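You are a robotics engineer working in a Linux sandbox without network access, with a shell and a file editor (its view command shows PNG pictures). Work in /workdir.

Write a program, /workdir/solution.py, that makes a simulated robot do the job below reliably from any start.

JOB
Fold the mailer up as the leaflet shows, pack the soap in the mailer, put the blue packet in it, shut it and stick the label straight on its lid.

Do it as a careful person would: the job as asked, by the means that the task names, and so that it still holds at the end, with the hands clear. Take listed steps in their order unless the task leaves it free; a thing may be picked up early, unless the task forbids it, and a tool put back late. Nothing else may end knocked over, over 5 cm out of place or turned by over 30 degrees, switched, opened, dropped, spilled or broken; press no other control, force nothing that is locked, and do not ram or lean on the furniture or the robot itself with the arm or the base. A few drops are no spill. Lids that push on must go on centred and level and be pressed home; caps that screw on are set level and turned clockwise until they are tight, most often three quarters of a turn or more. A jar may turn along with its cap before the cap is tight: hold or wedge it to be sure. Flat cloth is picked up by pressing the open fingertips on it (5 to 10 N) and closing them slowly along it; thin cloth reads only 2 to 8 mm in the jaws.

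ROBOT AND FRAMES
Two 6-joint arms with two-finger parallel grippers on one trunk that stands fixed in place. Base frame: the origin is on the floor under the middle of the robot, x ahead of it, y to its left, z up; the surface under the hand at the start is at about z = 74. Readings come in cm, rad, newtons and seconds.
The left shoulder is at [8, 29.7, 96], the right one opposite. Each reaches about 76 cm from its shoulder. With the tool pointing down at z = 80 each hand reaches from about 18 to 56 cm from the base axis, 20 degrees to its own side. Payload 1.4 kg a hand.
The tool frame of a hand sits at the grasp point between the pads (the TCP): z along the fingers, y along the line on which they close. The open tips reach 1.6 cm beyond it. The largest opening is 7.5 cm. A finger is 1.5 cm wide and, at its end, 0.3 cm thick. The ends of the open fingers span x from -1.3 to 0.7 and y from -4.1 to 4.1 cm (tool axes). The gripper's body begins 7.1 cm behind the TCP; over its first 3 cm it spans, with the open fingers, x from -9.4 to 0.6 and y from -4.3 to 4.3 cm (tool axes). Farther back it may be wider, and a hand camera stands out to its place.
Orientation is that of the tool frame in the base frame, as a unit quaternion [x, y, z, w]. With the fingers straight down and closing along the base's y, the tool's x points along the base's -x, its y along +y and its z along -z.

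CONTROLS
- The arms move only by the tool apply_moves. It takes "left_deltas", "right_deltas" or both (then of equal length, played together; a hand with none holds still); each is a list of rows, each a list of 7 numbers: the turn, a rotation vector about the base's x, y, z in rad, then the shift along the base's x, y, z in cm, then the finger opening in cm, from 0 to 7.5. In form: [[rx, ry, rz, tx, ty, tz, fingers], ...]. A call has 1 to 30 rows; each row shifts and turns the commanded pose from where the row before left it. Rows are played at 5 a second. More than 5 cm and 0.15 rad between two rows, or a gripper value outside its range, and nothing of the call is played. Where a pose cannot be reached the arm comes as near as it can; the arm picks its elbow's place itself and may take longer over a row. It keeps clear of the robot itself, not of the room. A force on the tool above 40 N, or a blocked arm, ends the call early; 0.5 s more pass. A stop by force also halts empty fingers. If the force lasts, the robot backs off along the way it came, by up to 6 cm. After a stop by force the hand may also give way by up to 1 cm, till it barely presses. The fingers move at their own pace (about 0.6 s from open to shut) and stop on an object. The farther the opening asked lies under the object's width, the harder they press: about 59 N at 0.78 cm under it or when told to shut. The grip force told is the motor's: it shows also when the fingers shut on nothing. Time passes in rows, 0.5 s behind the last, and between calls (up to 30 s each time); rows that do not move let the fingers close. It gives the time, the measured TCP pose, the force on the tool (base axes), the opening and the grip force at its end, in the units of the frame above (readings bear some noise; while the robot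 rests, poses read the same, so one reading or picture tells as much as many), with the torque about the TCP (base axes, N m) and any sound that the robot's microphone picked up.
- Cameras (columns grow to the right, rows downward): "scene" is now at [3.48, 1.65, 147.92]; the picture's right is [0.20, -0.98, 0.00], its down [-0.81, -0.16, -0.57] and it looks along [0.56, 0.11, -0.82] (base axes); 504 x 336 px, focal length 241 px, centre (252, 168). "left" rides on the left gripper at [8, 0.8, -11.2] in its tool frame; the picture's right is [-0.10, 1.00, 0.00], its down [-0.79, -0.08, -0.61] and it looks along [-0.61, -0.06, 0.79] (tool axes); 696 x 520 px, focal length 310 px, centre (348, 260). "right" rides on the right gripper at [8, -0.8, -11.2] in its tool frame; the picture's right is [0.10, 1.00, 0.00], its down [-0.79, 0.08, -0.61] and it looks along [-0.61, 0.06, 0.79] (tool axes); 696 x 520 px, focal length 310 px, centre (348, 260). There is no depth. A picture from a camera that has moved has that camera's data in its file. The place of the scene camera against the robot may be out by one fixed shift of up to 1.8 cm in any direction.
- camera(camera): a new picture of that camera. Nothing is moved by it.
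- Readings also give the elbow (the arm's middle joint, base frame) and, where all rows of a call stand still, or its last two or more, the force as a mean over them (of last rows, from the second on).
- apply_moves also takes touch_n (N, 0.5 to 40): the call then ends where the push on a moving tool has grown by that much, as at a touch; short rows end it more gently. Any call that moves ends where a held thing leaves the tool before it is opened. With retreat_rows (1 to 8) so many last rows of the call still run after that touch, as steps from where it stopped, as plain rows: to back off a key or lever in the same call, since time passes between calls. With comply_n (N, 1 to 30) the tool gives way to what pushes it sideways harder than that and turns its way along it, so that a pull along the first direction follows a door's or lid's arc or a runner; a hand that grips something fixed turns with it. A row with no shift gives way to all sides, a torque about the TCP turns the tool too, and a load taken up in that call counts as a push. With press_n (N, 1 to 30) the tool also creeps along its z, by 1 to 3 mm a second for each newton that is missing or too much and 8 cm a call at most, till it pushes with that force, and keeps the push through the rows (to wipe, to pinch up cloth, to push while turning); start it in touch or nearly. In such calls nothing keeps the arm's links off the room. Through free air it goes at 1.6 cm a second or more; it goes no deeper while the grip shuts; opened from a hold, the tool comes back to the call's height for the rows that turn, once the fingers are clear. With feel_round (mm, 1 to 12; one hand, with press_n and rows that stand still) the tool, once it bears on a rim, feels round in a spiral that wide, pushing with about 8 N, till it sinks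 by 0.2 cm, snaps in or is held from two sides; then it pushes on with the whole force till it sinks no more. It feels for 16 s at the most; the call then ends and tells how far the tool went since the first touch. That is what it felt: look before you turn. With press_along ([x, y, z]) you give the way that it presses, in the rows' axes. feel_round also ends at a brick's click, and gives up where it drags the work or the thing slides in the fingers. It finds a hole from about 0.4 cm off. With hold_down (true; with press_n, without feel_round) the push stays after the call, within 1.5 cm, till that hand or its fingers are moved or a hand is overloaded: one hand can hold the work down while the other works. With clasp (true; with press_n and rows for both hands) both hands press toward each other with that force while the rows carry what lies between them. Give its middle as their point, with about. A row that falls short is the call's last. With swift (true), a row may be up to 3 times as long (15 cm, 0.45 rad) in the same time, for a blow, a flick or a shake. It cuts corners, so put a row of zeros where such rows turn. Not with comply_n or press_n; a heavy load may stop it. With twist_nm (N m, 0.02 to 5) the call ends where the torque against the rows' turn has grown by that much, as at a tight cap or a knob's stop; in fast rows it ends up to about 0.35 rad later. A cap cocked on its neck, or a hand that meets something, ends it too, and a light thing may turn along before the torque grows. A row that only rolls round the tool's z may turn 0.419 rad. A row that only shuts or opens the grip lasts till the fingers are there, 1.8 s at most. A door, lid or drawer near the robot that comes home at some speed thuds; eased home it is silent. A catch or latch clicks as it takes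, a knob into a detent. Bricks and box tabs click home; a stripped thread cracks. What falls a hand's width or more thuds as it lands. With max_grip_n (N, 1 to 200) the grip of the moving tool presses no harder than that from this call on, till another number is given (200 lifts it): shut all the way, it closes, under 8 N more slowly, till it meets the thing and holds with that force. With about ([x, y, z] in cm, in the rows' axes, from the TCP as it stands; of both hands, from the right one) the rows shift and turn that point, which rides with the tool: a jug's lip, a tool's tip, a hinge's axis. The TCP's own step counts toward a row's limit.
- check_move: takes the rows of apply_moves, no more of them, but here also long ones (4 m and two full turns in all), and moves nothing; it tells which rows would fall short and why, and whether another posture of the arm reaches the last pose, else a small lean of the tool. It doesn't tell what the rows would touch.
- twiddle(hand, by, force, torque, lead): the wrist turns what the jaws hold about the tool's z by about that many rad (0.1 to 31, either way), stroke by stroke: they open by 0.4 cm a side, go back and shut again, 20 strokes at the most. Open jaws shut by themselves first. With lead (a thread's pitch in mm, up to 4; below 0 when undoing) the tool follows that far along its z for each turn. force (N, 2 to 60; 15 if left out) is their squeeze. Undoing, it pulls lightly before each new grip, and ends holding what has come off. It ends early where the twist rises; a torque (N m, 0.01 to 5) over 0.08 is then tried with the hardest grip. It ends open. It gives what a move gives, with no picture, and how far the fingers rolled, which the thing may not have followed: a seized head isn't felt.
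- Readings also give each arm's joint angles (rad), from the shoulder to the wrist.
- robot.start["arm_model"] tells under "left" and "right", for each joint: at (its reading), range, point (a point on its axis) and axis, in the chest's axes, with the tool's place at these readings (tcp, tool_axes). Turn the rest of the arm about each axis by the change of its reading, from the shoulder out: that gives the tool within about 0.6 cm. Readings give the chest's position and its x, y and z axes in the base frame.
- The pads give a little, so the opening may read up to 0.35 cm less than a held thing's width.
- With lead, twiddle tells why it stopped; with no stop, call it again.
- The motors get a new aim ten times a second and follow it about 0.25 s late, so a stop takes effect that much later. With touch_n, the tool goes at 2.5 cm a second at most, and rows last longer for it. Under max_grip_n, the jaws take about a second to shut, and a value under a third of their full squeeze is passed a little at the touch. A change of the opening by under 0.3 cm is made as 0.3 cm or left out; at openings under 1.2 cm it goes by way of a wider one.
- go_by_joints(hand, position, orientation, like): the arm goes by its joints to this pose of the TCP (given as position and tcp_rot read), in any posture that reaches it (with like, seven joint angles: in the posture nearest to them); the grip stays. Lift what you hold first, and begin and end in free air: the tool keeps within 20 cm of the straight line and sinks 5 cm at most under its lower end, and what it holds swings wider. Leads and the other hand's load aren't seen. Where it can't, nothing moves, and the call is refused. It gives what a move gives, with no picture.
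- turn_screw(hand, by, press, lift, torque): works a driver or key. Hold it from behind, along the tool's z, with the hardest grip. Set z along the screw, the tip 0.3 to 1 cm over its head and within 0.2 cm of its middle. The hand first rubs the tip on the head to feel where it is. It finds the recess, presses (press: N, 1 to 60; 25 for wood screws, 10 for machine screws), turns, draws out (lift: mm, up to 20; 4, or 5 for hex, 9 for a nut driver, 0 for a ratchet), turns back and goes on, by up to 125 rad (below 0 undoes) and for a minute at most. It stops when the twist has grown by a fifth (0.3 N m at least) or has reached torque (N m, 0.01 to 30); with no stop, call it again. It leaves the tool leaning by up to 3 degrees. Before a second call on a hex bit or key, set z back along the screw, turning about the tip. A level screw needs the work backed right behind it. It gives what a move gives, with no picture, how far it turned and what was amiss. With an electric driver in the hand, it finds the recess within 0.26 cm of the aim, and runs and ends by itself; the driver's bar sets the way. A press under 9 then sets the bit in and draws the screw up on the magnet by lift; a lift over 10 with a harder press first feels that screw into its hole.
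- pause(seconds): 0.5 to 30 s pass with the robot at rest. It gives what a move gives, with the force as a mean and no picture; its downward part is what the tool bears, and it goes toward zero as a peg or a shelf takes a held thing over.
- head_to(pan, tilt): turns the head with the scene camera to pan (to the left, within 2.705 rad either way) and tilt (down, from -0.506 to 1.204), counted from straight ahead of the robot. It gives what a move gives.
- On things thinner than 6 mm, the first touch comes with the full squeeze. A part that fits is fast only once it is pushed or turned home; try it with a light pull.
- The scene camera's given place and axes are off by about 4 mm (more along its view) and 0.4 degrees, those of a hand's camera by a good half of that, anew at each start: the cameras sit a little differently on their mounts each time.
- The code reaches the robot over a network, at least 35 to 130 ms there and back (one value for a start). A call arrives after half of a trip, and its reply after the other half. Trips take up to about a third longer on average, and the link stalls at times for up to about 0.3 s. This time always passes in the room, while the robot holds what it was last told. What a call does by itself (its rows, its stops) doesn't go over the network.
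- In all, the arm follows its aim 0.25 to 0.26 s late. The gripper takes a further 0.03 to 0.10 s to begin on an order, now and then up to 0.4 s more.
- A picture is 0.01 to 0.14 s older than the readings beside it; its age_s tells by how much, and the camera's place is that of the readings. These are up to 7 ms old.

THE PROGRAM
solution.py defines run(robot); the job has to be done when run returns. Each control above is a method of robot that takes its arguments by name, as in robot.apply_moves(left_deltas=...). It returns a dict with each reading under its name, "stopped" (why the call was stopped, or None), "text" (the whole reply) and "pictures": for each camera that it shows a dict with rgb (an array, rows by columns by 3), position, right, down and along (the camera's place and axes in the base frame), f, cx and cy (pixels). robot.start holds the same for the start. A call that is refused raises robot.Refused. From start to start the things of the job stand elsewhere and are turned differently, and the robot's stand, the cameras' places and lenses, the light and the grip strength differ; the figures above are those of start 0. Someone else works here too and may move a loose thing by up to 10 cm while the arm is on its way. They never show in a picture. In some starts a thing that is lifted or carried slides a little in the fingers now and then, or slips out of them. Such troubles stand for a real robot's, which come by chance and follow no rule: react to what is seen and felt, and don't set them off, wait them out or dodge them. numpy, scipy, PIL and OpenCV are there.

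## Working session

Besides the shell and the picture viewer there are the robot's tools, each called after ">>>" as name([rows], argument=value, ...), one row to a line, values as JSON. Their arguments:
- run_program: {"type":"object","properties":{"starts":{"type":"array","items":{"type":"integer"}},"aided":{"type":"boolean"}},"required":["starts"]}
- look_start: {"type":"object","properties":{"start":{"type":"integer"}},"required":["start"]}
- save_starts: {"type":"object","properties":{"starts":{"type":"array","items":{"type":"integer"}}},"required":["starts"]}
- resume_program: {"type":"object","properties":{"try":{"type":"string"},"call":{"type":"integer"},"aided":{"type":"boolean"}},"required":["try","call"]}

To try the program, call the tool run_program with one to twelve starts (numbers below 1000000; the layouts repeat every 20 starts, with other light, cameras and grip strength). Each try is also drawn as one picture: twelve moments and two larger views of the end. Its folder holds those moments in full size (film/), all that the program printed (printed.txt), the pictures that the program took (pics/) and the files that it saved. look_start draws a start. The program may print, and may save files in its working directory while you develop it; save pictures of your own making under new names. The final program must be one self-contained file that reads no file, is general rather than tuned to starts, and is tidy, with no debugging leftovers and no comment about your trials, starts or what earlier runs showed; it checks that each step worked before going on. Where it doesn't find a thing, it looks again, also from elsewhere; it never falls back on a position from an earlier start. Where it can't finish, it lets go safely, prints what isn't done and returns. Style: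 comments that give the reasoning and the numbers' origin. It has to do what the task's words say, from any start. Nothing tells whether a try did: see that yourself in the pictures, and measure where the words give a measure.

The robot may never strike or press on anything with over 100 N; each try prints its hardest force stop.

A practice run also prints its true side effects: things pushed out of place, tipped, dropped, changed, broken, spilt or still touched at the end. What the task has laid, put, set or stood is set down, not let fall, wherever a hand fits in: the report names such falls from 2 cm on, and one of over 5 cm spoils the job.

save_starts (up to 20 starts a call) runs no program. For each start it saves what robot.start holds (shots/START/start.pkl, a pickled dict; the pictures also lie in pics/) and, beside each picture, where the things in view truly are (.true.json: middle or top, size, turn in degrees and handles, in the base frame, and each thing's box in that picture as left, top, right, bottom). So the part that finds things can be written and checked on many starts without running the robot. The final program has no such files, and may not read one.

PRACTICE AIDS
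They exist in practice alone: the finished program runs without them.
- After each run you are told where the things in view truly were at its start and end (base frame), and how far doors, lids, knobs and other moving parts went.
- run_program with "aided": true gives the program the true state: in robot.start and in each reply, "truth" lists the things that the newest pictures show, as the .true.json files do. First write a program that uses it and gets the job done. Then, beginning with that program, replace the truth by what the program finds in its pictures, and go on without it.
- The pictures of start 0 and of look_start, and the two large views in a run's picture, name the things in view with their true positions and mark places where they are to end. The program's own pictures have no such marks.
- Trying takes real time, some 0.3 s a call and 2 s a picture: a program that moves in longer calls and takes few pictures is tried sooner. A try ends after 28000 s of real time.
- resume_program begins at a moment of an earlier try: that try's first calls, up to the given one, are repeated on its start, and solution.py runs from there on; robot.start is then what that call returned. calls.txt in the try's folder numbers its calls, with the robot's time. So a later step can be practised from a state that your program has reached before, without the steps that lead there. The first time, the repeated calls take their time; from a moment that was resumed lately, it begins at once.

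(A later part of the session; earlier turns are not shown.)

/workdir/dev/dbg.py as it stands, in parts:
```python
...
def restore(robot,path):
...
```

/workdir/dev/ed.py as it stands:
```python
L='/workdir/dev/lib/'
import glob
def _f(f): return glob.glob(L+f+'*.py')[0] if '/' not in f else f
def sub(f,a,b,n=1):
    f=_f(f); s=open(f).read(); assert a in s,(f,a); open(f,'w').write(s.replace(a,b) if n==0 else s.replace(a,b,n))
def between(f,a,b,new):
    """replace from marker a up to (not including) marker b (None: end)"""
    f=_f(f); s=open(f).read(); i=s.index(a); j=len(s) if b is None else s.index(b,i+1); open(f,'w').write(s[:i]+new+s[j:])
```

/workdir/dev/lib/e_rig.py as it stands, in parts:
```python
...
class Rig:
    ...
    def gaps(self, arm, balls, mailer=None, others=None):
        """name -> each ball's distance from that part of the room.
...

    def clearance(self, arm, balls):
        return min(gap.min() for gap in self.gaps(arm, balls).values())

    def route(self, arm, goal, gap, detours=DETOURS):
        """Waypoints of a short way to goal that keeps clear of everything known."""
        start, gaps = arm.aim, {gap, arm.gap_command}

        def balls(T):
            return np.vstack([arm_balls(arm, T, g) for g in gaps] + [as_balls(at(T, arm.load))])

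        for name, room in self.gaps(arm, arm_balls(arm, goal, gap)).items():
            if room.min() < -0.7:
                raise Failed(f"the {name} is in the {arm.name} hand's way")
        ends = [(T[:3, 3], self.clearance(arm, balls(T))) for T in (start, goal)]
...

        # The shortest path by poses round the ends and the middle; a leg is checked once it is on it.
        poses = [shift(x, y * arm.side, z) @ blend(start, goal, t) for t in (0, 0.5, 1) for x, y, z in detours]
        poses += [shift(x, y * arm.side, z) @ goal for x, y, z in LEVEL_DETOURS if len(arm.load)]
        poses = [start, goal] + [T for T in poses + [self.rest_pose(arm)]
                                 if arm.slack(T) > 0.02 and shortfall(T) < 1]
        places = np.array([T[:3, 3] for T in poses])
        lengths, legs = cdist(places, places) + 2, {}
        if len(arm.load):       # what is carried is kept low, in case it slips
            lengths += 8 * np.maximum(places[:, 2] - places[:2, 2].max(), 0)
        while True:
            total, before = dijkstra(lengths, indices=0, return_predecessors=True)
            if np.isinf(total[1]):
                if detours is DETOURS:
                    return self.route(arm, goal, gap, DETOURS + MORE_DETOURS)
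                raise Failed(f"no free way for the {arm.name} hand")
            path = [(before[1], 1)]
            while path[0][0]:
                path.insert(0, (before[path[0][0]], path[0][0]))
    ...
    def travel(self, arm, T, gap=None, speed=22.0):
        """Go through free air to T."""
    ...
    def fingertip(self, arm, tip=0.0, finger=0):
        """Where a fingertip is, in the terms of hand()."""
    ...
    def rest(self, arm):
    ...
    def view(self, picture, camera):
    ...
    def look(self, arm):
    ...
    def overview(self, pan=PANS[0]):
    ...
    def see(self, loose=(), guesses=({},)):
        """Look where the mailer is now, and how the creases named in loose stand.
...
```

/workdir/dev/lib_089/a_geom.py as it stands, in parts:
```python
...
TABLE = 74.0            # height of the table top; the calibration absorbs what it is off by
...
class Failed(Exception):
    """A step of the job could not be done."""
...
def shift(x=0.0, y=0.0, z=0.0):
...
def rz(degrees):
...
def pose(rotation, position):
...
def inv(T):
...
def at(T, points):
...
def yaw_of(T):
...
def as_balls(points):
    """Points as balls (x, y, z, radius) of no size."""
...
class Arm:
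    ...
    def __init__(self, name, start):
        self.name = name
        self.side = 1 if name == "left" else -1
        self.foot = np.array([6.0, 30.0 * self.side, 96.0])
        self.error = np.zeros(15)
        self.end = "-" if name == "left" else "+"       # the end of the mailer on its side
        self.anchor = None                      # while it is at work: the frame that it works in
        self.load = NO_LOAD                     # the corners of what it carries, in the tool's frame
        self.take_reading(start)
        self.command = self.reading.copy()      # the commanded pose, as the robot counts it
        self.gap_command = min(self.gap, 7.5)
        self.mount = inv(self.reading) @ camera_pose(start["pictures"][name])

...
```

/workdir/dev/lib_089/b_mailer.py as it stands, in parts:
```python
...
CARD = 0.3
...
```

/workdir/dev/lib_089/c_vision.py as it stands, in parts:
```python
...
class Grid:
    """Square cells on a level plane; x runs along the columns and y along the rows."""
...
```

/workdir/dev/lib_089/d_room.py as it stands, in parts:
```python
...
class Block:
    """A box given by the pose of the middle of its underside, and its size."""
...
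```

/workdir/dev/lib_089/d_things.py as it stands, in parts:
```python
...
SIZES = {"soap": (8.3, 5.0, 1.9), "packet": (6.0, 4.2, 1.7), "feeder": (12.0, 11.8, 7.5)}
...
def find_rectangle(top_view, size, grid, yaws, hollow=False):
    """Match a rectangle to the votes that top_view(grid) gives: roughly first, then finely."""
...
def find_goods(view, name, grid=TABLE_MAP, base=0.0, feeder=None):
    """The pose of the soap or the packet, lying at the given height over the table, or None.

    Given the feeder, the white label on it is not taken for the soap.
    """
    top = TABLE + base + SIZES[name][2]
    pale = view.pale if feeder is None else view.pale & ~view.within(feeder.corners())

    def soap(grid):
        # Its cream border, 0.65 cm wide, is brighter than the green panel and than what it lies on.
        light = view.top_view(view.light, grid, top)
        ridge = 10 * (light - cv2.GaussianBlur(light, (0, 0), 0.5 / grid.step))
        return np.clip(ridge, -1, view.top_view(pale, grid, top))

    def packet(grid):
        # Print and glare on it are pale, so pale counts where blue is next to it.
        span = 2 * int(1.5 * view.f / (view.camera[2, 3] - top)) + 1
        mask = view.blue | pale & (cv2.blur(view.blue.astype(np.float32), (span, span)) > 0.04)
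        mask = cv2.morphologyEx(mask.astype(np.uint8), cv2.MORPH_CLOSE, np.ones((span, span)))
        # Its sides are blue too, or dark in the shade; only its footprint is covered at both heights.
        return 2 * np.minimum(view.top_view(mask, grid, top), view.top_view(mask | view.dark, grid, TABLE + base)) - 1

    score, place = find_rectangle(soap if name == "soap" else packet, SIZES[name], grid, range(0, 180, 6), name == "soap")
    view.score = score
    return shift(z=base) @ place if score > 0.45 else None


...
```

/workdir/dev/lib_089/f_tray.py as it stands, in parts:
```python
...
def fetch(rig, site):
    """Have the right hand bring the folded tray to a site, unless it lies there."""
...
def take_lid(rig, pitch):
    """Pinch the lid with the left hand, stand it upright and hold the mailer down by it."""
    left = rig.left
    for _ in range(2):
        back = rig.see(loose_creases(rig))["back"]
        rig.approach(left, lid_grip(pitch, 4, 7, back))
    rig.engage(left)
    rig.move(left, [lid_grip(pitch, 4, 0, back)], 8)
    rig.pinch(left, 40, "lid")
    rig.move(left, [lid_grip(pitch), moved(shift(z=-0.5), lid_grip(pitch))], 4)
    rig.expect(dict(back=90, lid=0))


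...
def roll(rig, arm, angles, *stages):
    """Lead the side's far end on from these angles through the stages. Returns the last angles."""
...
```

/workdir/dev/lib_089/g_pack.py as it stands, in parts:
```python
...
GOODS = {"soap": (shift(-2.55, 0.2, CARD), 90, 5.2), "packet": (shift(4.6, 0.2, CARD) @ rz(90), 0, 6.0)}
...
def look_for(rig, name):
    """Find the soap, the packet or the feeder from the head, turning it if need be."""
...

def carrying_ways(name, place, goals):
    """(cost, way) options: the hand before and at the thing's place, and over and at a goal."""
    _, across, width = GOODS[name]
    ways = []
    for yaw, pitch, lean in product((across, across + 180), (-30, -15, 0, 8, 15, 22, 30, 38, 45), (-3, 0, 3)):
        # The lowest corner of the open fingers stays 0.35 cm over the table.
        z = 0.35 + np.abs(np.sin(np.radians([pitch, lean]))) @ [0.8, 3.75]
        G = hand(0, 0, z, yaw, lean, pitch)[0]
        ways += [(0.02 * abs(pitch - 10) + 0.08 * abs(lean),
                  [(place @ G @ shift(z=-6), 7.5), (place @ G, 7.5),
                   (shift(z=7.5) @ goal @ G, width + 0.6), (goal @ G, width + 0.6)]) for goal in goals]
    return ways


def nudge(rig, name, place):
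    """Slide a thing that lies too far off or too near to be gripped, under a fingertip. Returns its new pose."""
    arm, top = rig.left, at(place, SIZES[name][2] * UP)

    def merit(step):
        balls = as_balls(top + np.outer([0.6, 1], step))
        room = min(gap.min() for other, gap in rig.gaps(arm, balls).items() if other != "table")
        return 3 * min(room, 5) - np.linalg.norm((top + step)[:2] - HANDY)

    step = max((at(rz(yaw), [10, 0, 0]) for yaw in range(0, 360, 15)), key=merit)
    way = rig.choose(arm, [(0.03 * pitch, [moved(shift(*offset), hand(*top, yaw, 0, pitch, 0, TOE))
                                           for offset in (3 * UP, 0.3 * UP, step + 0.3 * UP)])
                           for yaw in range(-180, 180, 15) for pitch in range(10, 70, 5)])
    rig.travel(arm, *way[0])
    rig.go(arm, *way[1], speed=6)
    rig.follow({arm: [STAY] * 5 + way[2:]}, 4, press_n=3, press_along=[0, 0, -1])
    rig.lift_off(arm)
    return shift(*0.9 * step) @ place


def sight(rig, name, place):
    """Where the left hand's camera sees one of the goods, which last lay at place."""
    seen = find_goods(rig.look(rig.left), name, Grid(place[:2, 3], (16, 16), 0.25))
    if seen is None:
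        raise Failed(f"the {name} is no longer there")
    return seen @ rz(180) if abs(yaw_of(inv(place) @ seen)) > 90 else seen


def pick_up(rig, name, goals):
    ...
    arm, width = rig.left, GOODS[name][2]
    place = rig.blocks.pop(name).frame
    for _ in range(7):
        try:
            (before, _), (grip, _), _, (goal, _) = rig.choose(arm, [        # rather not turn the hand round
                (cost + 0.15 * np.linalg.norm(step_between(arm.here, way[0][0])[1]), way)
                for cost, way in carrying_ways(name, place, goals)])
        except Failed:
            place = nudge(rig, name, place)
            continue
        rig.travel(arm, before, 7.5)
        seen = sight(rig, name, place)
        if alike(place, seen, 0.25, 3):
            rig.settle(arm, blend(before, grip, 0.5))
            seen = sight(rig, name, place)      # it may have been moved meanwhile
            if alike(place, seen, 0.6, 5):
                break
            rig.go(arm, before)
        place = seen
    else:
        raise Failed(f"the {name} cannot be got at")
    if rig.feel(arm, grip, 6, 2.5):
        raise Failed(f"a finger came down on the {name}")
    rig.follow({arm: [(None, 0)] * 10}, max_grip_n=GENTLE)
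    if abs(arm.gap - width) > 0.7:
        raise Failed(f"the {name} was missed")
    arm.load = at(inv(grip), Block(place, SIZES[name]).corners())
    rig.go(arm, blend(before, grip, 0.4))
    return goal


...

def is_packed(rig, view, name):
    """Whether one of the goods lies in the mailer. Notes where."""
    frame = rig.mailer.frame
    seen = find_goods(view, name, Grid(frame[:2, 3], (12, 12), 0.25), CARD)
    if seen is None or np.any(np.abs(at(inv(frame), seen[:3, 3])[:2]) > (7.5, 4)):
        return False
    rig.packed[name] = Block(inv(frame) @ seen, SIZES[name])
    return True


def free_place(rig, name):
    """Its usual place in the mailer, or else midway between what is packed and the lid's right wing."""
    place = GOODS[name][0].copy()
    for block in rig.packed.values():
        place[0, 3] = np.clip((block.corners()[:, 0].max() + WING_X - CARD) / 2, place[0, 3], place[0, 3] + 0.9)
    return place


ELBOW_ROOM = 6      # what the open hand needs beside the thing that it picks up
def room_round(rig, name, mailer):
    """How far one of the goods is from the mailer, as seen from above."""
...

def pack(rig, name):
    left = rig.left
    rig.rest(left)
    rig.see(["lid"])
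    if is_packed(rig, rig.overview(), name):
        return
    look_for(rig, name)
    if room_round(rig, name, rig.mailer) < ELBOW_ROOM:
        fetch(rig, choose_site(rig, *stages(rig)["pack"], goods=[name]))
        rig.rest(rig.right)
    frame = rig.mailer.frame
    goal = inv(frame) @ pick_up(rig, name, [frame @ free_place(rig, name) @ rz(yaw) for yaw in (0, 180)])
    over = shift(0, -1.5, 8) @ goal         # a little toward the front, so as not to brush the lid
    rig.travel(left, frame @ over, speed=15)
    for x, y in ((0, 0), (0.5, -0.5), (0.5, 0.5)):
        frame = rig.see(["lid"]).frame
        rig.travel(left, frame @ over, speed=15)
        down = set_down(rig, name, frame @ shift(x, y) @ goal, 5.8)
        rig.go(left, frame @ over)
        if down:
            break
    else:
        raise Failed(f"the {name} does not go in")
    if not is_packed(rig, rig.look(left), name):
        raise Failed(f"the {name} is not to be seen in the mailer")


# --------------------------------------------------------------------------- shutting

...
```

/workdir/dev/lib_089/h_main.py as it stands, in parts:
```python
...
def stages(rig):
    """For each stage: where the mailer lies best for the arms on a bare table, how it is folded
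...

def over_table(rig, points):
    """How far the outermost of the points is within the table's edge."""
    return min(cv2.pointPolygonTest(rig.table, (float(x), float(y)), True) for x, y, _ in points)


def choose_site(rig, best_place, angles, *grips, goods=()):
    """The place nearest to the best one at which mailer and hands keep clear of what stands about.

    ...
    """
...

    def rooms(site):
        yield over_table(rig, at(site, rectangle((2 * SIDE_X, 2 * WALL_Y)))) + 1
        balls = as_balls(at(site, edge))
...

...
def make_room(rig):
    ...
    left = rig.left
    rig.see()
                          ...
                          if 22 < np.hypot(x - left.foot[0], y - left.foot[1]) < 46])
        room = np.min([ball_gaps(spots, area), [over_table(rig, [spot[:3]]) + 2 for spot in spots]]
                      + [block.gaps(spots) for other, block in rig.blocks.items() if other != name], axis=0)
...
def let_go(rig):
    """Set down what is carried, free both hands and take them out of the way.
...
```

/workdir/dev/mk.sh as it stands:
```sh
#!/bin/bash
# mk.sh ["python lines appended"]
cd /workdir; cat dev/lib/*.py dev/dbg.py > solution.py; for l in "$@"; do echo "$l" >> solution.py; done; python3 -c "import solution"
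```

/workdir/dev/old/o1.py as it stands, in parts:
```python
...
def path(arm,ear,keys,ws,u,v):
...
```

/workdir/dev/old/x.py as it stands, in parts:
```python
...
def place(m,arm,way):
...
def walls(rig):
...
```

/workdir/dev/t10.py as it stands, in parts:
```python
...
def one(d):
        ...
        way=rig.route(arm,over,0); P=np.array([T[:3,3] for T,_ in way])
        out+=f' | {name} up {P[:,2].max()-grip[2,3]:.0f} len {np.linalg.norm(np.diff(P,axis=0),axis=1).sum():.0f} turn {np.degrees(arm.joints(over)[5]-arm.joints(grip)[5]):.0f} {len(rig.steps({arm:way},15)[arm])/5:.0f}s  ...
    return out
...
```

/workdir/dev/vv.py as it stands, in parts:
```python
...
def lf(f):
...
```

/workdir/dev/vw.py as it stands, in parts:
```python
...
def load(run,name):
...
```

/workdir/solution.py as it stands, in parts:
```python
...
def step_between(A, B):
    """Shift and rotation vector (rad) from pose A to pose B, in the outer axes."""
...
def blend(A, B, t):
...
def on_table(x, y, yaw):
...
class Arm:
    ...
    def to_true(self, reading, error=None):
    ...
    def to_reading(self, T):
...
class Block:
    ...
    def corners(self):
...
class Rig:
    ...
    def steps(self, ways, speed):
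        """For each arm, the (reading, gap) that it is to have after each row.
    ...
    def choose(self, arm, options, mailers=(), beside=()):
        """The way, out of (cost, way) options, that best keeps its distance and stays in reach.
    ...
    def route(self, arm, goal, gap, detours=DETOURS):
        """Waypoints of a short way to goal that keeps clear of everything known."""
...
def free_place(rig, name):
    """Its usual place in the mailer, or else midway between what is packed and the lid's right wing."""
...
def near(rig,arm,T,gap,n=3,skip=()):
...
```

```bash
cd /workdir && python3 - <<'E'
import sys; sys.path.insert(0,'dev')
from ed import *
sub('e_',"""        if len(arm.load):       # what is carried is kept low, in case it slips
            lengths += 8 * np.maximum(places[:, 2] - places[:2, 2].max(), 0)
""","""        if len(arm.load):       # what is carried is kept low and well over the table, in case it slips
            lengths += [8 * max(p[2] - places[:2, 2].max(), 5 - self.over_table([p]), 0) for p in places]
""")
sub('e_',"""    def clearance(self, arm, balls):
""","""    def over_table(self, points):
        \"\"\"How far the outermost of the points is within the table's edge.\"\"\"
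        return min(cv2.pointPolygonTest(self.table, (float(x), float(y)), True) for x, y, _ in points)

    def clearance(self, arm, balls):
""")
between('h_',"def over_table","def choose_site","")
sub('h_',"over_table(rig, at(site","rig.over_table(at(site")
sub('h_',"over_table(rig, [spot","rig.over_table([spot")

sub('g_',"""def carrying_ways(name, place, goals):""","""def opening(name, place):
    \"\"\"How wide the fingers open for one of the goods: fully, unless it lies between the mailer's walls.\"\"\"
    return GOODS[name][2] + 1 if place[2, 3] > TABLE else 7.5


def carrying_ways(name, place, goals):""")
sub('g_',"""[(place @ G @ shift(z=-6), 7.5), (place @ G, 7.5),""","""[(place @ G @ shift(z=-6), opening(name, place)), (place @ G, opening(name, place)),""")
sub('g_',"""def nudge(rig, name, place):
    \"\"\"Slide a thing that lies too far off or too near to be gripped, under a fingertip. Returns its new pose.\"\"\"
""","""def nudge(rig, name, place, goal):
    \"\"\"Slide a thing that cannot be gripped where it lies, under a fingertip. Returns its new pose.\"\"\"
""")
sub('g_',"""    step = max((at(rz(yaw), [10, 0, 0]) for yaw in range(0, 360, 15)), key=merit)
""","""    if place[2, 3] > TABLE:     # it has fallen into the mailer, too near a wall
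        step = (goal - place)[:3, 3] * [1, 1, 0]
    else:
        step = max((at(rz(yaw), [10, 0, 0]) for yaw in range(0, 360, 15)), key=merit)
""")
sub('g_',"Grid(place[:2, 3], (16, 16), 0.25))","Grid(place[:2, 3], (16, 16), 0.25), place[2, 3] - TABLE)")
sub('g_',"place = nudge(rig, name, place)","place = nudge(rig, name, place, goals[0])")
sub('g_',"rig.travel(arm, before, 7.5)","rig.travel(arm, before, opening(name, place))")
between('g_',"def is_packed","def free_place",'''def in_mailer(rig, view, name):
    """The pose of one of the goods on the mailer's floor, or on what is packed there; else None."""
    frame = rig.mailer.frame
    grid = Grid(frame[:2, 3], (12, 12), 0.25)
    seen = find_goods(view, name, grid, CARD)
    if seen is None or np.any(np.abs(at(inv(frame), seen[:3, 3])[:2]) > (7.5, 4.5)):
        return None
    for block in rig.packed.values():
        if block.gaps(as_balls([at(inv(frame), seen[:3, 3])])) < 1:
            return find_goods(view, name, grid, CARD + block.size[2])
    return seen


''')
sub('g_',"""    if is_packed(rig, rig.overview(), name):
        return
    look_for(rig, name)
    if room_round(rig, name, rig.mailer) < ELBOW_ROOM:
        fetch(rig, choose_site(rig, *stages(rig)["pack"], goods=[name]))
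        rig.rest(rig.right)
""","""    fallen = in_mailer(rig, rig.overview(), name)
    if fallen is not None:      # it is taken up again, and laid in its place
        rig.blocks[name] = Block(fallen, SIZES[name])
    else:
        look_for(rig, name)
        if room_round(rig, name, rig.mailer) < ELBOW_ROOM:
            fetch(rig, choose_site(rig, *stages(rig)["pack"], goods=[name]))
            rig.rest(rig.right)
""")
sub('g_',"""    if not is_packed(rig, rig.look(left), name):
        raise Failed(f"the {name} is not to be seen in the mailer")
""","""    seen = in_mailer(rig, rig.look(left), name)
    if seen is None:
        raise Failed(f"the {name} is not to be seen in the mailer")
    rig.packed[name] = Block(inv(frame) @ seen, SIZES[name])
""")
E
grep -n "def as_balls" -A3 dev/lib/*.py; grep -n "def between" -A8 dev/ed.py; dev/mk.sh; cat > /tmp/t.py <<'E'
import sys; sys.path.insert(0,'/workdir/dev'); sys.path.insert(0,'/workdir')
from vv import *
import glob
class Rb: start={}; Refused=Exception
rig=restore(Rb,'runs/089_start132/keep_9b.pkl')
for n in(405,406,410,411,412,413,414,416,421,433,435,436):
    f=glob.glob(f'runs/089_start132/view_{n}_*')[0]; r=lf(f); v=r[0] if isinstance(r,tuple) else r
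    ms=pickle.load(open(f,'rb'))['ms']; g=Grid((ms['x'],ms['y']),(12,12),.25); o=[]
    for b in(CARD,CARD+1.9):
        T=find_goods(v,'packet',g,b); o+=[round(v.score,2),None if T is None else np.r_[T[:2,3],yaw_of(T)]]
    print(f[-14:],*o)
E
python3 /tmp/t.py
```

```text
dev/lib/a_geom.py:97:def as_balls(points):
dev/lib/a_geom.py-98-    """Points as balls (x, y, z, radius) of no size."""
dev/lib/a_geom.py-99-    return np.c_[points, np.zeros(len(points))]
dev/lib/a_geom.py-100-
6:def between(f,a,b,new):
7-    """replace from marker a up to (not including) marker b (None: end)"""
8-    f=_f(f); s=open(f).read(); i=s.index(a); j=len(s) if b is None else s.index(b,i+1); open(f,'w').write(s[:i]+new+s[j:])
_405_scene.pkl 0.44 None 0.38 None
w_406_left.pkl 0.46 [39.22  5.05 31.5 ] 0.39 None
_410_scene.pkl 0.42 None 0.44 None
_411_scene.pkl 0.43 None 0.44 None
_412_scene.pkl 0.43 None 0.38 NoneTraceback (most recent call last):
  File "/tmp/t.py", line 7, in <module>
    f=glob.glob(f'runs/089_start132/view_{n}_*')[0]; r=lf(f); v=r[0] if isinstance(r,tuple) else r
      ~~~~~~~~~~~~~~~~~~~~~~~~~~~~~~~~~~~~~~~~~~^^^
IndexError: list index out of range
```

```bash
cd /workdir && python3 - <<'E'
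import sys; sys.path.insert(0,'dev')
from ed import *
sub('d_t',"""    def packet(grid):
        # Print and glare on it are pale, so pale counts where blue is next to it.
        span = 2 * int(1.5 * view.f / (view.camera[2, 3] - top)) + 1
        mask = view.blue | pale & (cv2.blur(view.blue.astype(np.float32), (span, span)) > 0.04)
""","""    span = 2 * int(1.5 * view.f / (view.camera[2, 3] - top)) + 1

    def packet(grid, mask=view.blue):
""")
sub('d_t',"""    score, place = find_rectangle(soap if name == "soap" else packet, SIZES[name], grid, range(0, 180, 6), name == "soap")
""","""    def glaring_packet(grid):
        # Glare on it is pale, so pale counts where blue is next to it.
        return packet(grid, view.blue | pale & (cv2.blur(view.blue.astype(np.float32), (span, span)) > 0.04))

    score, place = max((find_rectangle(votes, SIZES[name], grid, range(0, 180, 6), name == "soap")
                        for votes in ([soap] if name == "soap" else [packet, glaring_packet])), key=lambda fit: fit[0])
""")
sub('d_t',"""    span = 2 * int(1.5 * view.f / (view.camera[2, 3] - top)) + 1

""","")
sub('d_t',"""    pale = view.pale if feeder is None""","""    span = 2 * int(1.5 * view.f / (view.camera[2, 3] - top)) + 1        # 3 cm, in pixels
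    pale = view.pale if feeder is None""")
E
dev/mk.sh; sed -i 's/413,//' /tmp/t.py; python3 /tmp/t.py; head -5 dev/t9.py dev/t7.py dev/t6.py | cut -c1-200
```

```text
_405_scene.pkl 0.61 [39.54  7.8  43.5 ] 0.66 [38.54  7.62 43.5 ]
w_406_left.pkl 0.46 [39.22  5.05 31.5 ] 0.43 None
_410_scene.pkl 0.61 [39.56  7.82 43.5 ] 0.67 [38.49  7.57 42.5 ]
_411_scene.pkl 0.6 [39.44  7.76 42.5 ] 0.66 [38.48  7.55 42.5 ]
_412_scene.pkl 0.61 [39.55  7.76 43.5 ] 0.66 [38.48  7.55 43.5 ]
_414_scene.pkl 0.63 [39.3   7.19 45.  ] 0.68 [38.23  7.12 45.  ]
_416_scene.pkl 0.61 [39.62  7.8  47.5 ] 0.65 [38.55  7.62 43.5 ]
_421_right.pkl 0.52 [37.66 11.63 45.  ] 0.67 [38.24  7.99 43.  ]
w_433_left.pkl 0.56 [ 33.42  25.06 110.5 ] 0.8 [33.45 26.95 26.5 ]
_435_scene.pkl 0.63 [34.38 27.74 26.5 ] 0.7 [33.52 26.99 26.5 ]
_436_scene.pkl 0.61 [34.39 27.71 26.5 ] 0.69 [33.53 26.96 26.5 ]
==> dev/t9.py <==
import sys; sys.path.insert(0,'/workdir/dev'); sys.path.insert(0,'/workdir')
from vv import *
class Rb: start={}; Refused=Exception
rig=restore(Rb,'runs/074_start80/keep_9b.pkl')
left=rig.left; name='packet'; place=rig.blocks.pop(name).frame if name in rig.blocks else on_table(58.5,45.4,0)

==> dev/t7.py <==
"""goods finder on stored views: true score, error, best false score"""
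import sys; sys.path.insert(0,'/workdir/dev')
from vv import *
import os
fs=[]

==> dev/t6.py <==
import sys; sys.path.insert(0,'/workdir/dev')
from vv import *
from multiprocessing import Pool
def one(a):
    run,s,line=a
```

```bash
cd /workdir; cat dev/t7.py | cut -c1-260
```

```text
"""goods finder on stored views: true score, error, best false score"""
import sys; sys.path.insert(0,'/workdir/dev')
from vv import *
import os
fs=[]
if os.path.exists('/tmp/fs.pkl') and 'new' not in sys.argv: fs=pickle.load(open('/tmp/fs.pkl','rb'))
else:
    seen=set()
    for f in sorted(glob.glob('/workdir/runs/*/view_*.pkl'))[::-1]:
        if int(f.split('/')[-2][:3])<50: continue
        d=pickle.load(open(f,'rb')); w=(d.get('where') or '').split(':')[0]
        if w in('look_for','pick_up','pack') and d.get('table') is not None and d['truth']:
            key=(f.split('/')[-2][4:],(d.get('where') or '').split()[0],f[-9:],d['ms']['back']>45,tuple(round(t['centre'][1]/10) for t in d['truth'] if t['name'] in('soap','blue packet')))
            if key not in seen and 'see' not in d['where']: seen.add(key); fs.append(f)
    pickle.dump(fs,open('/tmp/fs.pkl','wb'))
R={}
for f in fs:
    v=lf(f); fd=v.things.get('label feeder'); lb=v.things.get('label')
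    feeder=find_feeder(v) if 'scene' in f else None; feeder=None if feeder is None else Block(feeder,SIZES['feeder'])
    off=np.array([v.m['x']-v.truth['x'],v.m['y']-v.truth['y']]) if 'x' in v.truth else np.zeros(2)
    for name,tn in(('soap','soap'),('packet','blue packet')):
        t=v.things.get(tn)
        if not t or t['centre'][2]>76: continue
        p=np.array(t['centre'][:2])+off; inside=np.linalg.norm(p-v.m.frame[:2,3])<9
        if 'scene' not in f and np.linalg.norm(p-v.camera[:2,3])>16: continue
        grid=Grid(v.m.frame[:2,3],(12,12),.25) if inside else TABLE_MAP if 'scene' in f else Grid(p,(16,16),.25)
        r=find_goods(v,name,grid,CARD*inside,feeder=None if inside else feeder); s=v.score
        err=99 if r is None else np.linalg.norm(r[:2,3]-p)
        w=lf(f); hide=w.within(Block(on_table(*p,t['yaw']),np.array(SIZES[name])+[3,3,0]).corners()); w.pale&=~hide; w.blue&=~hide; w.light[hide]=0
        q=find_goods(w,name,grid,CARD*inside,feeder=None if inside else feeder)
        R.setdefault((name,'scene' if 'scene' in f else 'hand',bool(inside)),[]).append((s,err,w.score,f[14:-4]))
pickle.dump(R,open('/tmp/R.pkl','wb'))
for k,r in sorted(R.items()):
    print(k,len(r),'true',np.percentile([x[0] for x in r],[0,10,50]),min(r)[3],'err',np.percentile([x[1] for x in r],[50,90,100]),max(r,key=lambda x:x[1])[3],'false',np.percentile([x[2] for x in r],[50,90,100]),max(r,key=lambda x:x[2])[3])
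```

```bash
cd /workdir && timeout 550 python3 dev/t7.py; dev/rs 89:132:9b "UNTIL=9"
```

```text
('packet', 'hand', False) 56 true [0.02 0.72 0.88] 058_start29/view_378_left err [ 0.51  1.08 99.  ] 062_start65/view_319_left false [0.02 0.02 0.02] 062_start78/view_368_left
('packet', 'hand', True) 16 true [0.64 0.74 0.86] 058_start29/view_416_left err [0.49 0.68 0.86] 062_start73/view_315_left false [0.02 0.02 0.02] 062_start78/view_385_left
('packet', 'scene', False) 164 true [0.6  0.67 0.72] 057_start22/view_043_scene err [0.26 0.47 1.17] 060_start42/view_129_scene false [0.02 0.02 0.02] 062_start78/view_364_scene
('packet', 'scene', True) 14 true [0.02 0.02 0.02] 058_start24/view_488_scene err [99. 99. 99.] 062_start78/view_525_scene false [0.02 0.02 0.02] 062_start78/view_525_scene
('soap', 'hand', False) 45 true [0.12 0.27 0.85] 057_start34/view_064_left err [ 0.53 99.   99.  ] 062_start78/view_047_left false [0.18 0.25 0.32] 060_start50/view_387_left
('soap', 'hand', True) 35 true [0.42 0.44 0.81] 062_start61/view_382_left err [ 0.34 99.   99.  ] 062_start78/view_385_left false [0.14 0.19 0.25] 062_start73/view_315_left
('soap', 'scene', False) 116 true [0.51 0.58 0.67] 060_start55/view_336_scene err [0.23 0.64 1.28] 060_start42/view_129_scene false [0.22 0.31 0.35] 062_start68/view_348_scene
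('soap', 'scene', True) 67 true [0.1  0.13 0.64] 058_start24/view_488_scene err [ 0.1 99.  99. ] 062_start78/view_525_scene false [0.13 0.15 0.17] 062_start61/view_528_scene
089_start132 409
```

>>> resume_program(try="089_start132", call=409, aided=true)

```text
start 132: the program ran to its end; ended at 828 s after 39 calls; force stops 0; side effects: pk blue was dropped, not set down; picture: runs/090_start132/film.png
truly, at the start (base frame, cm): mailer middle [48.4, -17.4, 74.1], turned -16.0 degrees; soap middle [32.8, 33.6, 74.9], turned -144.0 degrees; mailer inside top [48.5, -17.0, 74.3], turned -16.0 degrees; blue packet middle [30.4, 2.0, 74.8], turned -117.0 degrees; label middle [53.7, -37.1, 81.5], turned -79.0 degrees; mailer left front ear middle [35.5, -21.6, 74.1], turned to -0.0 degrees (shut 90.0, open 0.0); mailer left wall top middle [34.0, -13.2, 74.1], turned to -0.0 degrees (shut 90.0, open 0.0); mailer left outer wall middle [36.9, -14.0, 74.1], turned to -0.0 degrees (shut 90.0, open 0.0); mailer left inner wall middle [31.2, -12.4, 74.1], turned to -0.0 degrees (shut 90.0, open 0.0); mailer front wall middle [46.2, -24.8, 74.1], turned to 0.0 degrees (shut 90.0, open 0.0); mailer left lid wing middle [43.0, 0.3, 74.1], turned to 0.0 degrees (shut 90.0, open 0.0); mailer left back ear middle [39.8, -6.9, 74.1], turned to 0.0 degrees (shut 90.0, open 0.0); mailer back wall middle [50.6, -9.9, 74.1], turned to -0.0 degrees (shut 90.0, open 0.0); mailer right front ear middle [57.1, -27.9, 74.1], turned to -0.0 degrees (shut 90.0, open 0.0); label feeder middle [58.2, -36.2, 77.7], turned -79.0 degrees; mailer lid middle [52.7, -2.5, 74.1], turned to -0.0 degrees (shut 90.0, open 0.0)
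truly, at the end (base frame, cm): mailer middle [40.3, 4.5, 74.1], turned -49.0 degrees; soap middle [38.8, 6.4, 75.2], turned 131.0 degrees; mailer inside top [40.6, 4.8, 74.3], turned -49.0 degrees; blue packet middle [44.2, 2.6, 76.0], turned 41.0 degrees; label middle [53.7, -37.1, 81.5], turned -79.0 degrees; folded red t-shirt middle [46.9, 55.5, 77.1], turned -89.0 degrees; folded red t-shirt middle [47.2, 55.9, 75.0], turned -91.0 degrees; bottle cap middle [43.7, -80.5, 75.1], turned 90.0 degrees; mailer left lid wing middle [37.6, 15.6, 84.5], turned to 0.0 degrees (shut 90.0, open 0.0); label feeder middle [58.2, -36.2, 77.7], turned -79.0 degrees
truly, parts that move: mailer left front ear turns from 90 (shut) to 0 (open) degrees: -0 at the start, -14.1 to 140.6 on the way, 89.4 at the end; mailer left wall top turns from 90 (shut) to 0 (open) degrees: -0 at the start, -0 to 99.4 on the way, 80 at the end; mailer left outer wall turns from 90 (shut) to 0 (open) degrees: -0 at the start, -0 to 90.5 on the way, 89.5 at the end; mailer left inner wall turns from 90 (shut) to 0 (open) degrees: -0 at the start, -0 to 109 on the way, 99.1 at the end; mailer front wall turns from 90 (shut) to 0 (open) degrees: 0 at the start, 0 to 143.1 on the way, 89.4 at the end; mailer left lid wing turns from 90 (shut) to 0 (open) degrees: 0 at the start, 0 to 0 on the way, 0 at the end; mailer left back ear turns from 90 (shut) to 0 (open) degrees: 0 at the start, -1.1 to 134.6 on the way, 89.4 at the end; mailer back wall turns from 90 (shut) to 0 (open) degrees: -0 at the start, -0 to 121 on the way, 89.4 at the end
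```

```bash
cd /workdir; dev/lg 132 9 220 90; python3 dev/vv.py 132:90 $(ls runs/090_start132 | grep view_ | tail -6 | sed 's/view_//;s/_.*//')
```

```text
STEP 9 packing the blue packet call 409 t=732 real=0
   SEE pack:3 410s x=39.4(-0.1) y=4.1(-0.4) yaw=-53(-0.9) lid=-2 mis=0.001 0s | x=39.5 y=4.5 yaw=-52 soap=38.2,6.4,75.2,128,0 packet=38.7,8.1,77,44,0 label=53.7,-37.1,81.5,-79,0 feeder=58.2,-36.2,77.7,-79,0
   FIND goods packet 411s 0.6 [39.5  7.8 45. ] |
   FIND goods packet 411s 0.65 [38.5  7.6 43.5] |
743 nudge:16 travel L | rim-=80 back=89 inner-=99 be-=89 side-=90 front=89 fe-=89 rim+=79
744 nudge:17 go L | inner+=100
748 nudge:18 follow L e0.1,0.1,-0.9 | side+=90 be+=89 fe+=89 packet=42.6,2.9,76.3,38,38
749 nudge:19 lift_off L e0.0,0.0,-1.0 |
   FIND goods packet 418l 0.4 None |
!! TROUBLE 9 the packet is no longer there ['<lambda>', 'pack', 'pick_up', 'sight'] x=39.5 y=4.5 yaw=-52.0 back=89 be+=89 be-=89 front=89 fe+=89 fe-=89 inner+=100 inner-=99 rim+=79 rim-=80 side+=90 side-=90
STEP 9 packing the blue packet call 420 t=763 real=34
   SEE pack:3 421s x=39.4(-0.1) y=4.1(-0.4) yaw=-53(-1.0) lid=-3 mis=0.002 0s |
   FIND goods packet 422s 0.53 [42.6  2.8 23.5] |
774 nudge:17 go L e0.6,-0.5,0.6 | packet=43,2.5,76.1,38,30
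   FIND goods packet 428l 0.62 [42.9  1.8 38. ] |
788 nudge:16 travel L g0.24 |
789 nudge:17 go L e0.2,-0.4,0.4 |
791 nudge:18 follow L e0.3,-0.4,-0.1 |
792 nudge:19 lift_off L e0.0,-0.1,-0.5 |
795 pick_up:12 travel L | x=40.3 yaw=-49 soap=38.8,6.4,75.2,131,0 packet=44.1,2.6,76,41,28
   FIND goods packet 434l 0.58 [43.9  2.2 42. ] |
801 nudge:16 travel L g1.49 |
802 nudge:17 go L e0.1,-0.3,0.4 |
804 nudge:18 follow L e0.3,-0.4,0.1 |
   FIND goods packet 440l 0.55 [43.4  2.7 45. ] |
815 nudge:16 travel L g1.52 |
816 nudge:17 go L e0.6,-0.7,0.5 |
818 nudge:18 follow L e0.5,-0.5,0.1 |
819 nudge:19 lift_off L e0.1,-0.0,-0.4 |
!! TROUBLE 9 the packet cannot be got at ['<lambda>', 'pack', 'pick_up'] x=40.3 y=4.5 yaw=-49.0 back=89 be+=89 be-=89 front=89 fe+=89 fe-=89 inner+=100 inner-=99 rim+=79 rim-=80 side+=90 side-=90
STEP 9 packing the blue packet call 445 t=826 real=112
   SEE pack:3 446s x=40.2(-0.1) y=4.0(-0.5) yaw=-50(-0.6) lid=-3 mis=0.004 0s |
   FIND goods packet 447s 0.52 [44.3  1.9 45.5] |
!! TROUBLE 9 the lid is in the left hand's way ['<lambda>', 'pack', 'pick_up', 'travel', 'route'] x=40.3 y=4.5 yaw=-49.0 back=89 be+=89 be-=89 front=89 fe+=89 fe-=89 inner+=100 inner-=99 rim+=79 rim-=80 side+=90 side-=90
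GAVE UP
```

View /workdir/v/a.png

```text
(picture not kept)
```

```bash
cd /workdir; head -5 dev/vv.py | cut -c1-200; cat > /tmp/t.py <<'E'
import sys; sys.path.insert(0,'/workdir/runs/089_start132')
from solution import *
class Rb: start={}; Refused=Exception
name='packet'; rig=restore(Rb,'/workdir/runs/089_start132/keep_9.pkl')
arm=rig.left; frame=rig.mailer.frame; rig.blocks.pop(name); place=on_table(50.7,37.3,0)
v=pickle.load(open('/workdir/runs/089_start132/view_398_left.pkl','rb')); T=v['camera']@inv(arm.mount)
arm.command=arm.reading=arm.to_reading(T)
goals=[frame@free_place(rig,name)@rz(y) for y in(0,180)]
(before,_),(grip,_),_,(goal,_)=rig.choose(arm,[(c+.15*np.linalg.norm(step_between(arm.here,w[0][0])[1]),w) for c,w in carrying_ways(name,place,goals)])
arm.command=arm.reading=arm.to_reading(blend(before,grip,.4)); arm.gap_command=0; arm.gap=6
arm.load=at(inv(grip),Block(place,SIZES[name]).corners())
dense=at(inv(grip)@place,np.array(list(product(np.linspace(-3,3,13),np.linspace(-2.1,2.1,9),(0,1.7)))))
way=rig.route(arm,frame@shift(0,-1.5,8)@inv(frame)@goal,0)
for k,(R,_) in enumerate(rig.steps({arm:way},15)[arm]):
    T=arm.to_true(R)
    if k>24: print(k+1,at(inv(frame),T[:3,3]),round(rig.clearance(arm,as_balls(at(T,dense))),1),near(rig,arm,T,6,1))
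E
cd /tmp && python3 /tmp/t.py
```

```text
import sys;sys.path.insert(0,'/workdir')
from solution import *
import glob
from PIL import Image
def rd(start,run=None): return sorted(glob.glob(f'/workdir/runs/{run:03d}_start{start}' if run else f'/workdir/runs/*_start{start}'))[-1]
26 [-6.86 -3.11 23.8 ] 4.6 slack 0.25 tuck:5.6@-1,0
27 [-6.07 -4.31 23.95] 5.8 slack 0.24 tuck:6.5@-1,0
28 [-5.29 -5.52 24.09] 7.1 slack 0.23 tuck:7.6@-1,0
29 [-4.59 -6.82 24.22] 8.5 slack 0.22 tuck:8.9@-1,0
30 [-3.89 -8.13 24.34] 10.0 slack 0.21 tuck:10.2@-1,0
31 [-3.29 -9.52 24.44] 10.2 slack 0.20 trunk:11.2@1,0
32 [ -2.69 -10.92  24.54] 9.6 slack 0.19 trunk:10.5@1,0
33 [ -1.7  -10.09  23.27] 10.0 slack 0.23 trunk:10.9@1,0
34 [-0.71 -9.26 22.01] 10.6 slack 0.26 tuck:10.8@0,2
35 [ 0.16 -8.36 20.67] 10.3 slack 0.29 tuck:9.6@0,3
36 [ 1.03 -7.45 19.33] 9.4 slack 0.32 tuck:8.5@0,4
37 [ 1.76 -6.48 17.92] 8.4 slack 0.35 tuck:7.2@-0,6
38 [ 2.5  -5.52 16.51] 7.5 slack 0.38 tuck:6.0@-0,6
39 [ 3.09 -4.5  15.05] 6.5 slack 0.41 tuck:4.6@-0,7
40 [ 3.69 -3.48 13.58] 5.4 slack 0.44 tuck:3.6@-0,7
41 [ 4.14 -2.43 12.06] 4.4 slack 0.47 tuck:2.5@-0,7
42 [ 4.59 -1.38 10.54] 3.0 slack 0.50 tuck:1.4@-0,7
```

```bash
cd /workdir && python3 - <<'E'
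import sys; sys.path.insert(0,'dev')
from ed import *
sub('g_',"def nudge(rig, name, place, goal):","def nudge(rig, name, place):")
sub('g_',"place = nudge(rig, name, place, goals[0])","place = nudge(rig, name, place)")
sub('g_',"""        step = (goal - place)[:3, 3] * [1, 1, 0]
""","""        x, y, _ = at(inv(rig.mailer.frame), top)
        step = rig.mailer.frame[:3, :3] @ (np.clip(x, -2.5, 4.5) - x, -y, 0)
""")
sub('g_',"""    arm.load = at(inv(grip), Block(place, SIZES[name]).corners())
""","""    corners = at(inv(grip), Block(place, SIZES[name]).corners())
    arm.load = np.vstack([corners, (corners + np.roll(corners, 1, 0)) / 2])
""")
sub('a_',"# the corners of what it carries, in the tool's frame","# points round what it carries, in the tool's frame")
sub('e_',"start, gaps = arm.aim, {gap, arm.gap_command}","start, gaps = arm.aim, {arm.gap} if len(arm.load) else {gap, arm.gap_command}")
between('g_',"def pack(rig, name):","    frame = rig.mailer.frame\n    goal = inv",'''def note_packed(rig, view, name):
    seen = in_mailer(rig, view, name)
    if seen is None:
        raise Failed(f"the {name} is not to be seen in the mailer")
    rig.packed[name] = Block(inv(rig.mailer.frame) @ seen, SIZES[name])


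def lay_in(rig, name):
    left = rig.left
''')
between('g_',"    seen = in_mailer(rig, rig.look(left), name)","# --------------------------------------------------------------------------- shutting",'''    note_packed(rig, rig.look(left), name)


def pack(rig, name):
    rig.rest(rig.left)
    rig.see(["lid"])
    fallen = in_mailer(rig, rig.overview(), name)
    if fallen is None:
        look_for(rig, name)
        if room_round(rig, name, rig.mailer) < ELBOW_ROOM:
            fetch(rig, choose_site(rig, *stages(rig)["pack"], goods=[name]))
            rig.rest(rig.right)
        lay_in(rig, name)
        return
    # It has slipped out of the fingers into the mailer: take it up again and lay it in its place.
    rig.blocks[name] = Block(fallen, SIZES[name])
    try:
        lay_in(rig, name)
    except Failed as why:
        let_go(rig)
        rig.see(["lid"])
        note_packed(rig, rig.overview(), name)
        print(f"The {name} stays in the mailer as it fell: {why}.")


''')
sub('g_',"""    left = rig.left
    frame = rig.mailer.frame
    goal = inv""","""    left, frame = rig.left, rig.mailer.frame
    goal = inv""")
E
sed -i 's/arm.load=at(inv(grip),Block(place,SIZES\[name\]).corners())/c=at(inv(grip),Block(place,SIZES[name]).corners()); arm.load=np.vstack([c,(c+np.roll(c,1,0))\/2])/; s/ cpu {time/ edge {rig.over_table(P):.0f} cpu {time/' dev/t10.py; dev/mk.sh; python3 dev/t10.py | sed 's/turn [-0-9]* //g'; dev/rs 89:132:9b "UNTIL=9"
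```

```text
082_start100 | soap up 9 len 45 8s edge 3 cpu 3.3 | packet up 9 len 69 8s edge 2 cpu 4.4
082_start101 | soap up 9 len 48 8s edge 9 cpu 1.6 | packet up 10 len 50 13s edge 9 cpu 2.7
082_start102 | soap up 9 len 48 8s edge 5 cpu 1.9 | packet up 9 len 53 6s edge 4 cpu 3.1
082_start103 | soap up 9 len 49 5s edge 6 cpu 1.7 | packet up 9 len 45 6s edge 6 cpu 1.9
082_start104 | soap up 16 len 58 7s edge 3 cpu 6.7 | packet up 10 len 65 9s edge -0 cpu 6.2
082_start105 | soap up 9 len 46 8s edge 3 cpu 3.1 | packet up 9 len 47 5s edge 2 cpu 3.1
082_start108 | soap up 9 len 38 6s edge 9 cpu 1.2 | packet up 9 len 59 11s edge 8 cpu 2.8
082_start110 | soap up 9 len 37 9s edge 5 cpu 1.2 | packet up 9 len 59 9s edge 5 cpu 3.1
082_start111
082_start112 | soap up 11 len 38 5s edge 2 cpu 2.9 | packet up 9 len 61 12s edge 1 cpu 3.7
082_start113
082_start116 | soap up 9 len 39 8s edge 7 cpu 1.9 | packet up 9 len 53 11s edge 7 cpu 2.9
089_start106 | soap up 9 len 39 10s edge 7 cpu 1.9 | packet up 9 len 55 6s edge 6 cpu 2.3
089_start107 | soap up 9 len 37 4s edge 3 cpu 2.6 nudge
089_start109 | soap up 9 len 42 4s edge 8 cpu 1.4 | packet up 9 len 51 5s edge 8 cpu 2.3
089_start114 | soap up 9 len 43 4s edge 7 cpu 1.2 | packet up 9 len 48 10s edge 7 cpu 2.4
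089_start115 | soap up 9 len 43 8s edge 9 cpu 1.5 | packet up 9 len 60 12s edge 8 cpu 2.9
089_start117 | soap up 9 len 42 10s edge 9 cpu 1.5 | packet up 9 len 62 11s edge 9 cpu 2.2
089_start118 | soap up 9 len 43 6s edge 7 cpu 1.8 | packet up 9 len 55 6s edge 6 cpu 2.2
089_start119 | soap up 9 len 43 4s edge 8 cpu 0.9 | packet up 9 len 49 9s edge 7 cpu 1.6
089_start123 | soap up 9 len 49 5s edge 6 cpu 1.7 | packet up 9 len 45 6s edge 6 cpu 1.9
089_start131 | soap up 9 len 37 4s edge 7 cpu 0.7 | packet up 9 len 60 11s edge 6 cpu 2.0
089_start132 | soap up 11 len 38 5s edge 2 cpu 3.0 | packet up 9 len 61 12s edge 1 cpu 2.5
089_start133 | soap up 9 len 44 5s edge 7 cpu 0.6 | packet up 9 len 55 10s edge 6 cpu 1.3
089_start132 409
```

>>> resume_program(try="089_start132", call=409, aided=true)

```text
start 132: the program ran to its end; ended at 786 s after 30 calls; force stops 0; side effects: pk blue was dropped, not set down; blue packet was let fall 20 cm into its place; picture: runs/091_start132/film.png
truly, at the start (base frame, cm): mailer middle [48.4, -17.4, 74.1], turned -16.0 degrees; soap middle [32.8, 33.6, 74.9], turned -144.0 degrees; mailer inside top [48.5, -17.0, 74.3], turned -16.0 degrees; blue packet middle [30.4, 2.0, 74.8], turned -117.0 degrees; label middle [53.7, -37.1, 81.5], turned -79.0 degrees; mailer left front ear middle [35.5, -21.6, 74.1], turned to -0.0 degrees (shut 90.0, open 0.0); mailer left wall top middle [34.0, -13.2, 74.1], turned to -0.0 degrees (shut 90.0, open 0.0); mailer left outer wall middle [36.9, -14.0, 74.1], turned to -0.0 degrees (shut 90.0, open 0.0); mailer left inner wall middle [31.2, -12.4, 74.1], turned to -0.0 degrees (shut 90.0, open 0.0); mailer front wall middle [46.2, -24.8, 74.1], turned to 0.0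 degrees (shut 90.0, open 0.0); mailer left lid wing middle [43.0, 0.3, 74.1], turned to 0.0 degrees (shut 90.0, open 0.0); mailer left back ear middle [39.8, -6.9, 74.1], turned to 0.0 degrees (shut 90.0, open 0.0); mailer back wall middle [50.6, -9.9, 74.1], turned to -0.0 degrees (shut 90.0, open 0.0); mailer right front ear middle [57.1, -27.9, 74.1], turned to -0.0 degrees (shut 90.0, open 0.0); label feeder middle [58.2, -36.2, 77.7], turned -79.0 degrees; mailer lid middle [52.7, -2.5, 74.1], turned to -0.0 degrees (shut 90.0, open 0.0)
truly, at the end (base frame, cm): mailer middle [40.2, 4.8, 74.1], turned -50.0 degrees; soap middle [38.7, 6.7, 75.2], turned 131.0 degrees; mailer inside top [40.5, 5.1, 74.3], turned -50.0 degrees; blue packet middle [38.6, 6.7, 77.0], turned 47.0 degrees; label middle [53.7, -37.1, 81.5], turned -79.0 degrees; folded red t-shirt middle [46.9, 55.5, 77.1], turned -89.0 degrees; folded red t-shirt middle [47.2, 55.9, 75.0], turned -91.0 degrees; mailer left lid wing middle [37.8, 16.0, 84.5], turned to -1.5 degrees (shut 90.0, open 0.0); bottle cap middle [43.7, -80.5, 75.1], turned 90.0 degrees; label feeder middle [58.2, -36.2, 77.7], turned -79.0 degrees
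truly, parts that move: mailer left front ear turns from 90 (shut) to 0 (open) degrees: -0 at the start, -0 to 89.4 on the way, 89.4 at the end; mailer left wall top turns from 90 (shut) to 0 (open) degrees: -0 at the start, -0 to 80 on the way, 80 at the end; mailer left outer wall turns from 90 (shut) to 0 (open) degrees: -0 at the start, -0 to 89.5 on the way, 89.5 at the end; mailer left inner wall turns from 90 (shut) to 0 (open) degrees: -0 at the start, -0 to 99.1 on the way, 99.1 at the end; mailer front wall turns from 90 (shut) to 0 (open) degrees: 0 at the start, 0 to 89.4 on the way, 89.4 at the end; mailer left lid wing turns from 90 (shut) to 0 (open) degrees: 0 at the start, -1.5 to 0 on the way, -1.5 at the end; mailer left back ear turns from 90 (shut) to 0 (open) degrees: 0 at the start, 0 to 0 on the way, 0 at the end; mailer back wall turns from 90 (shut) to 0 (open) degrees: -0 at the start, -0 to 89.3 on the way, 89.3 at the end
The packet stays in the mailer as it fell: the packet cannot be got at.
```

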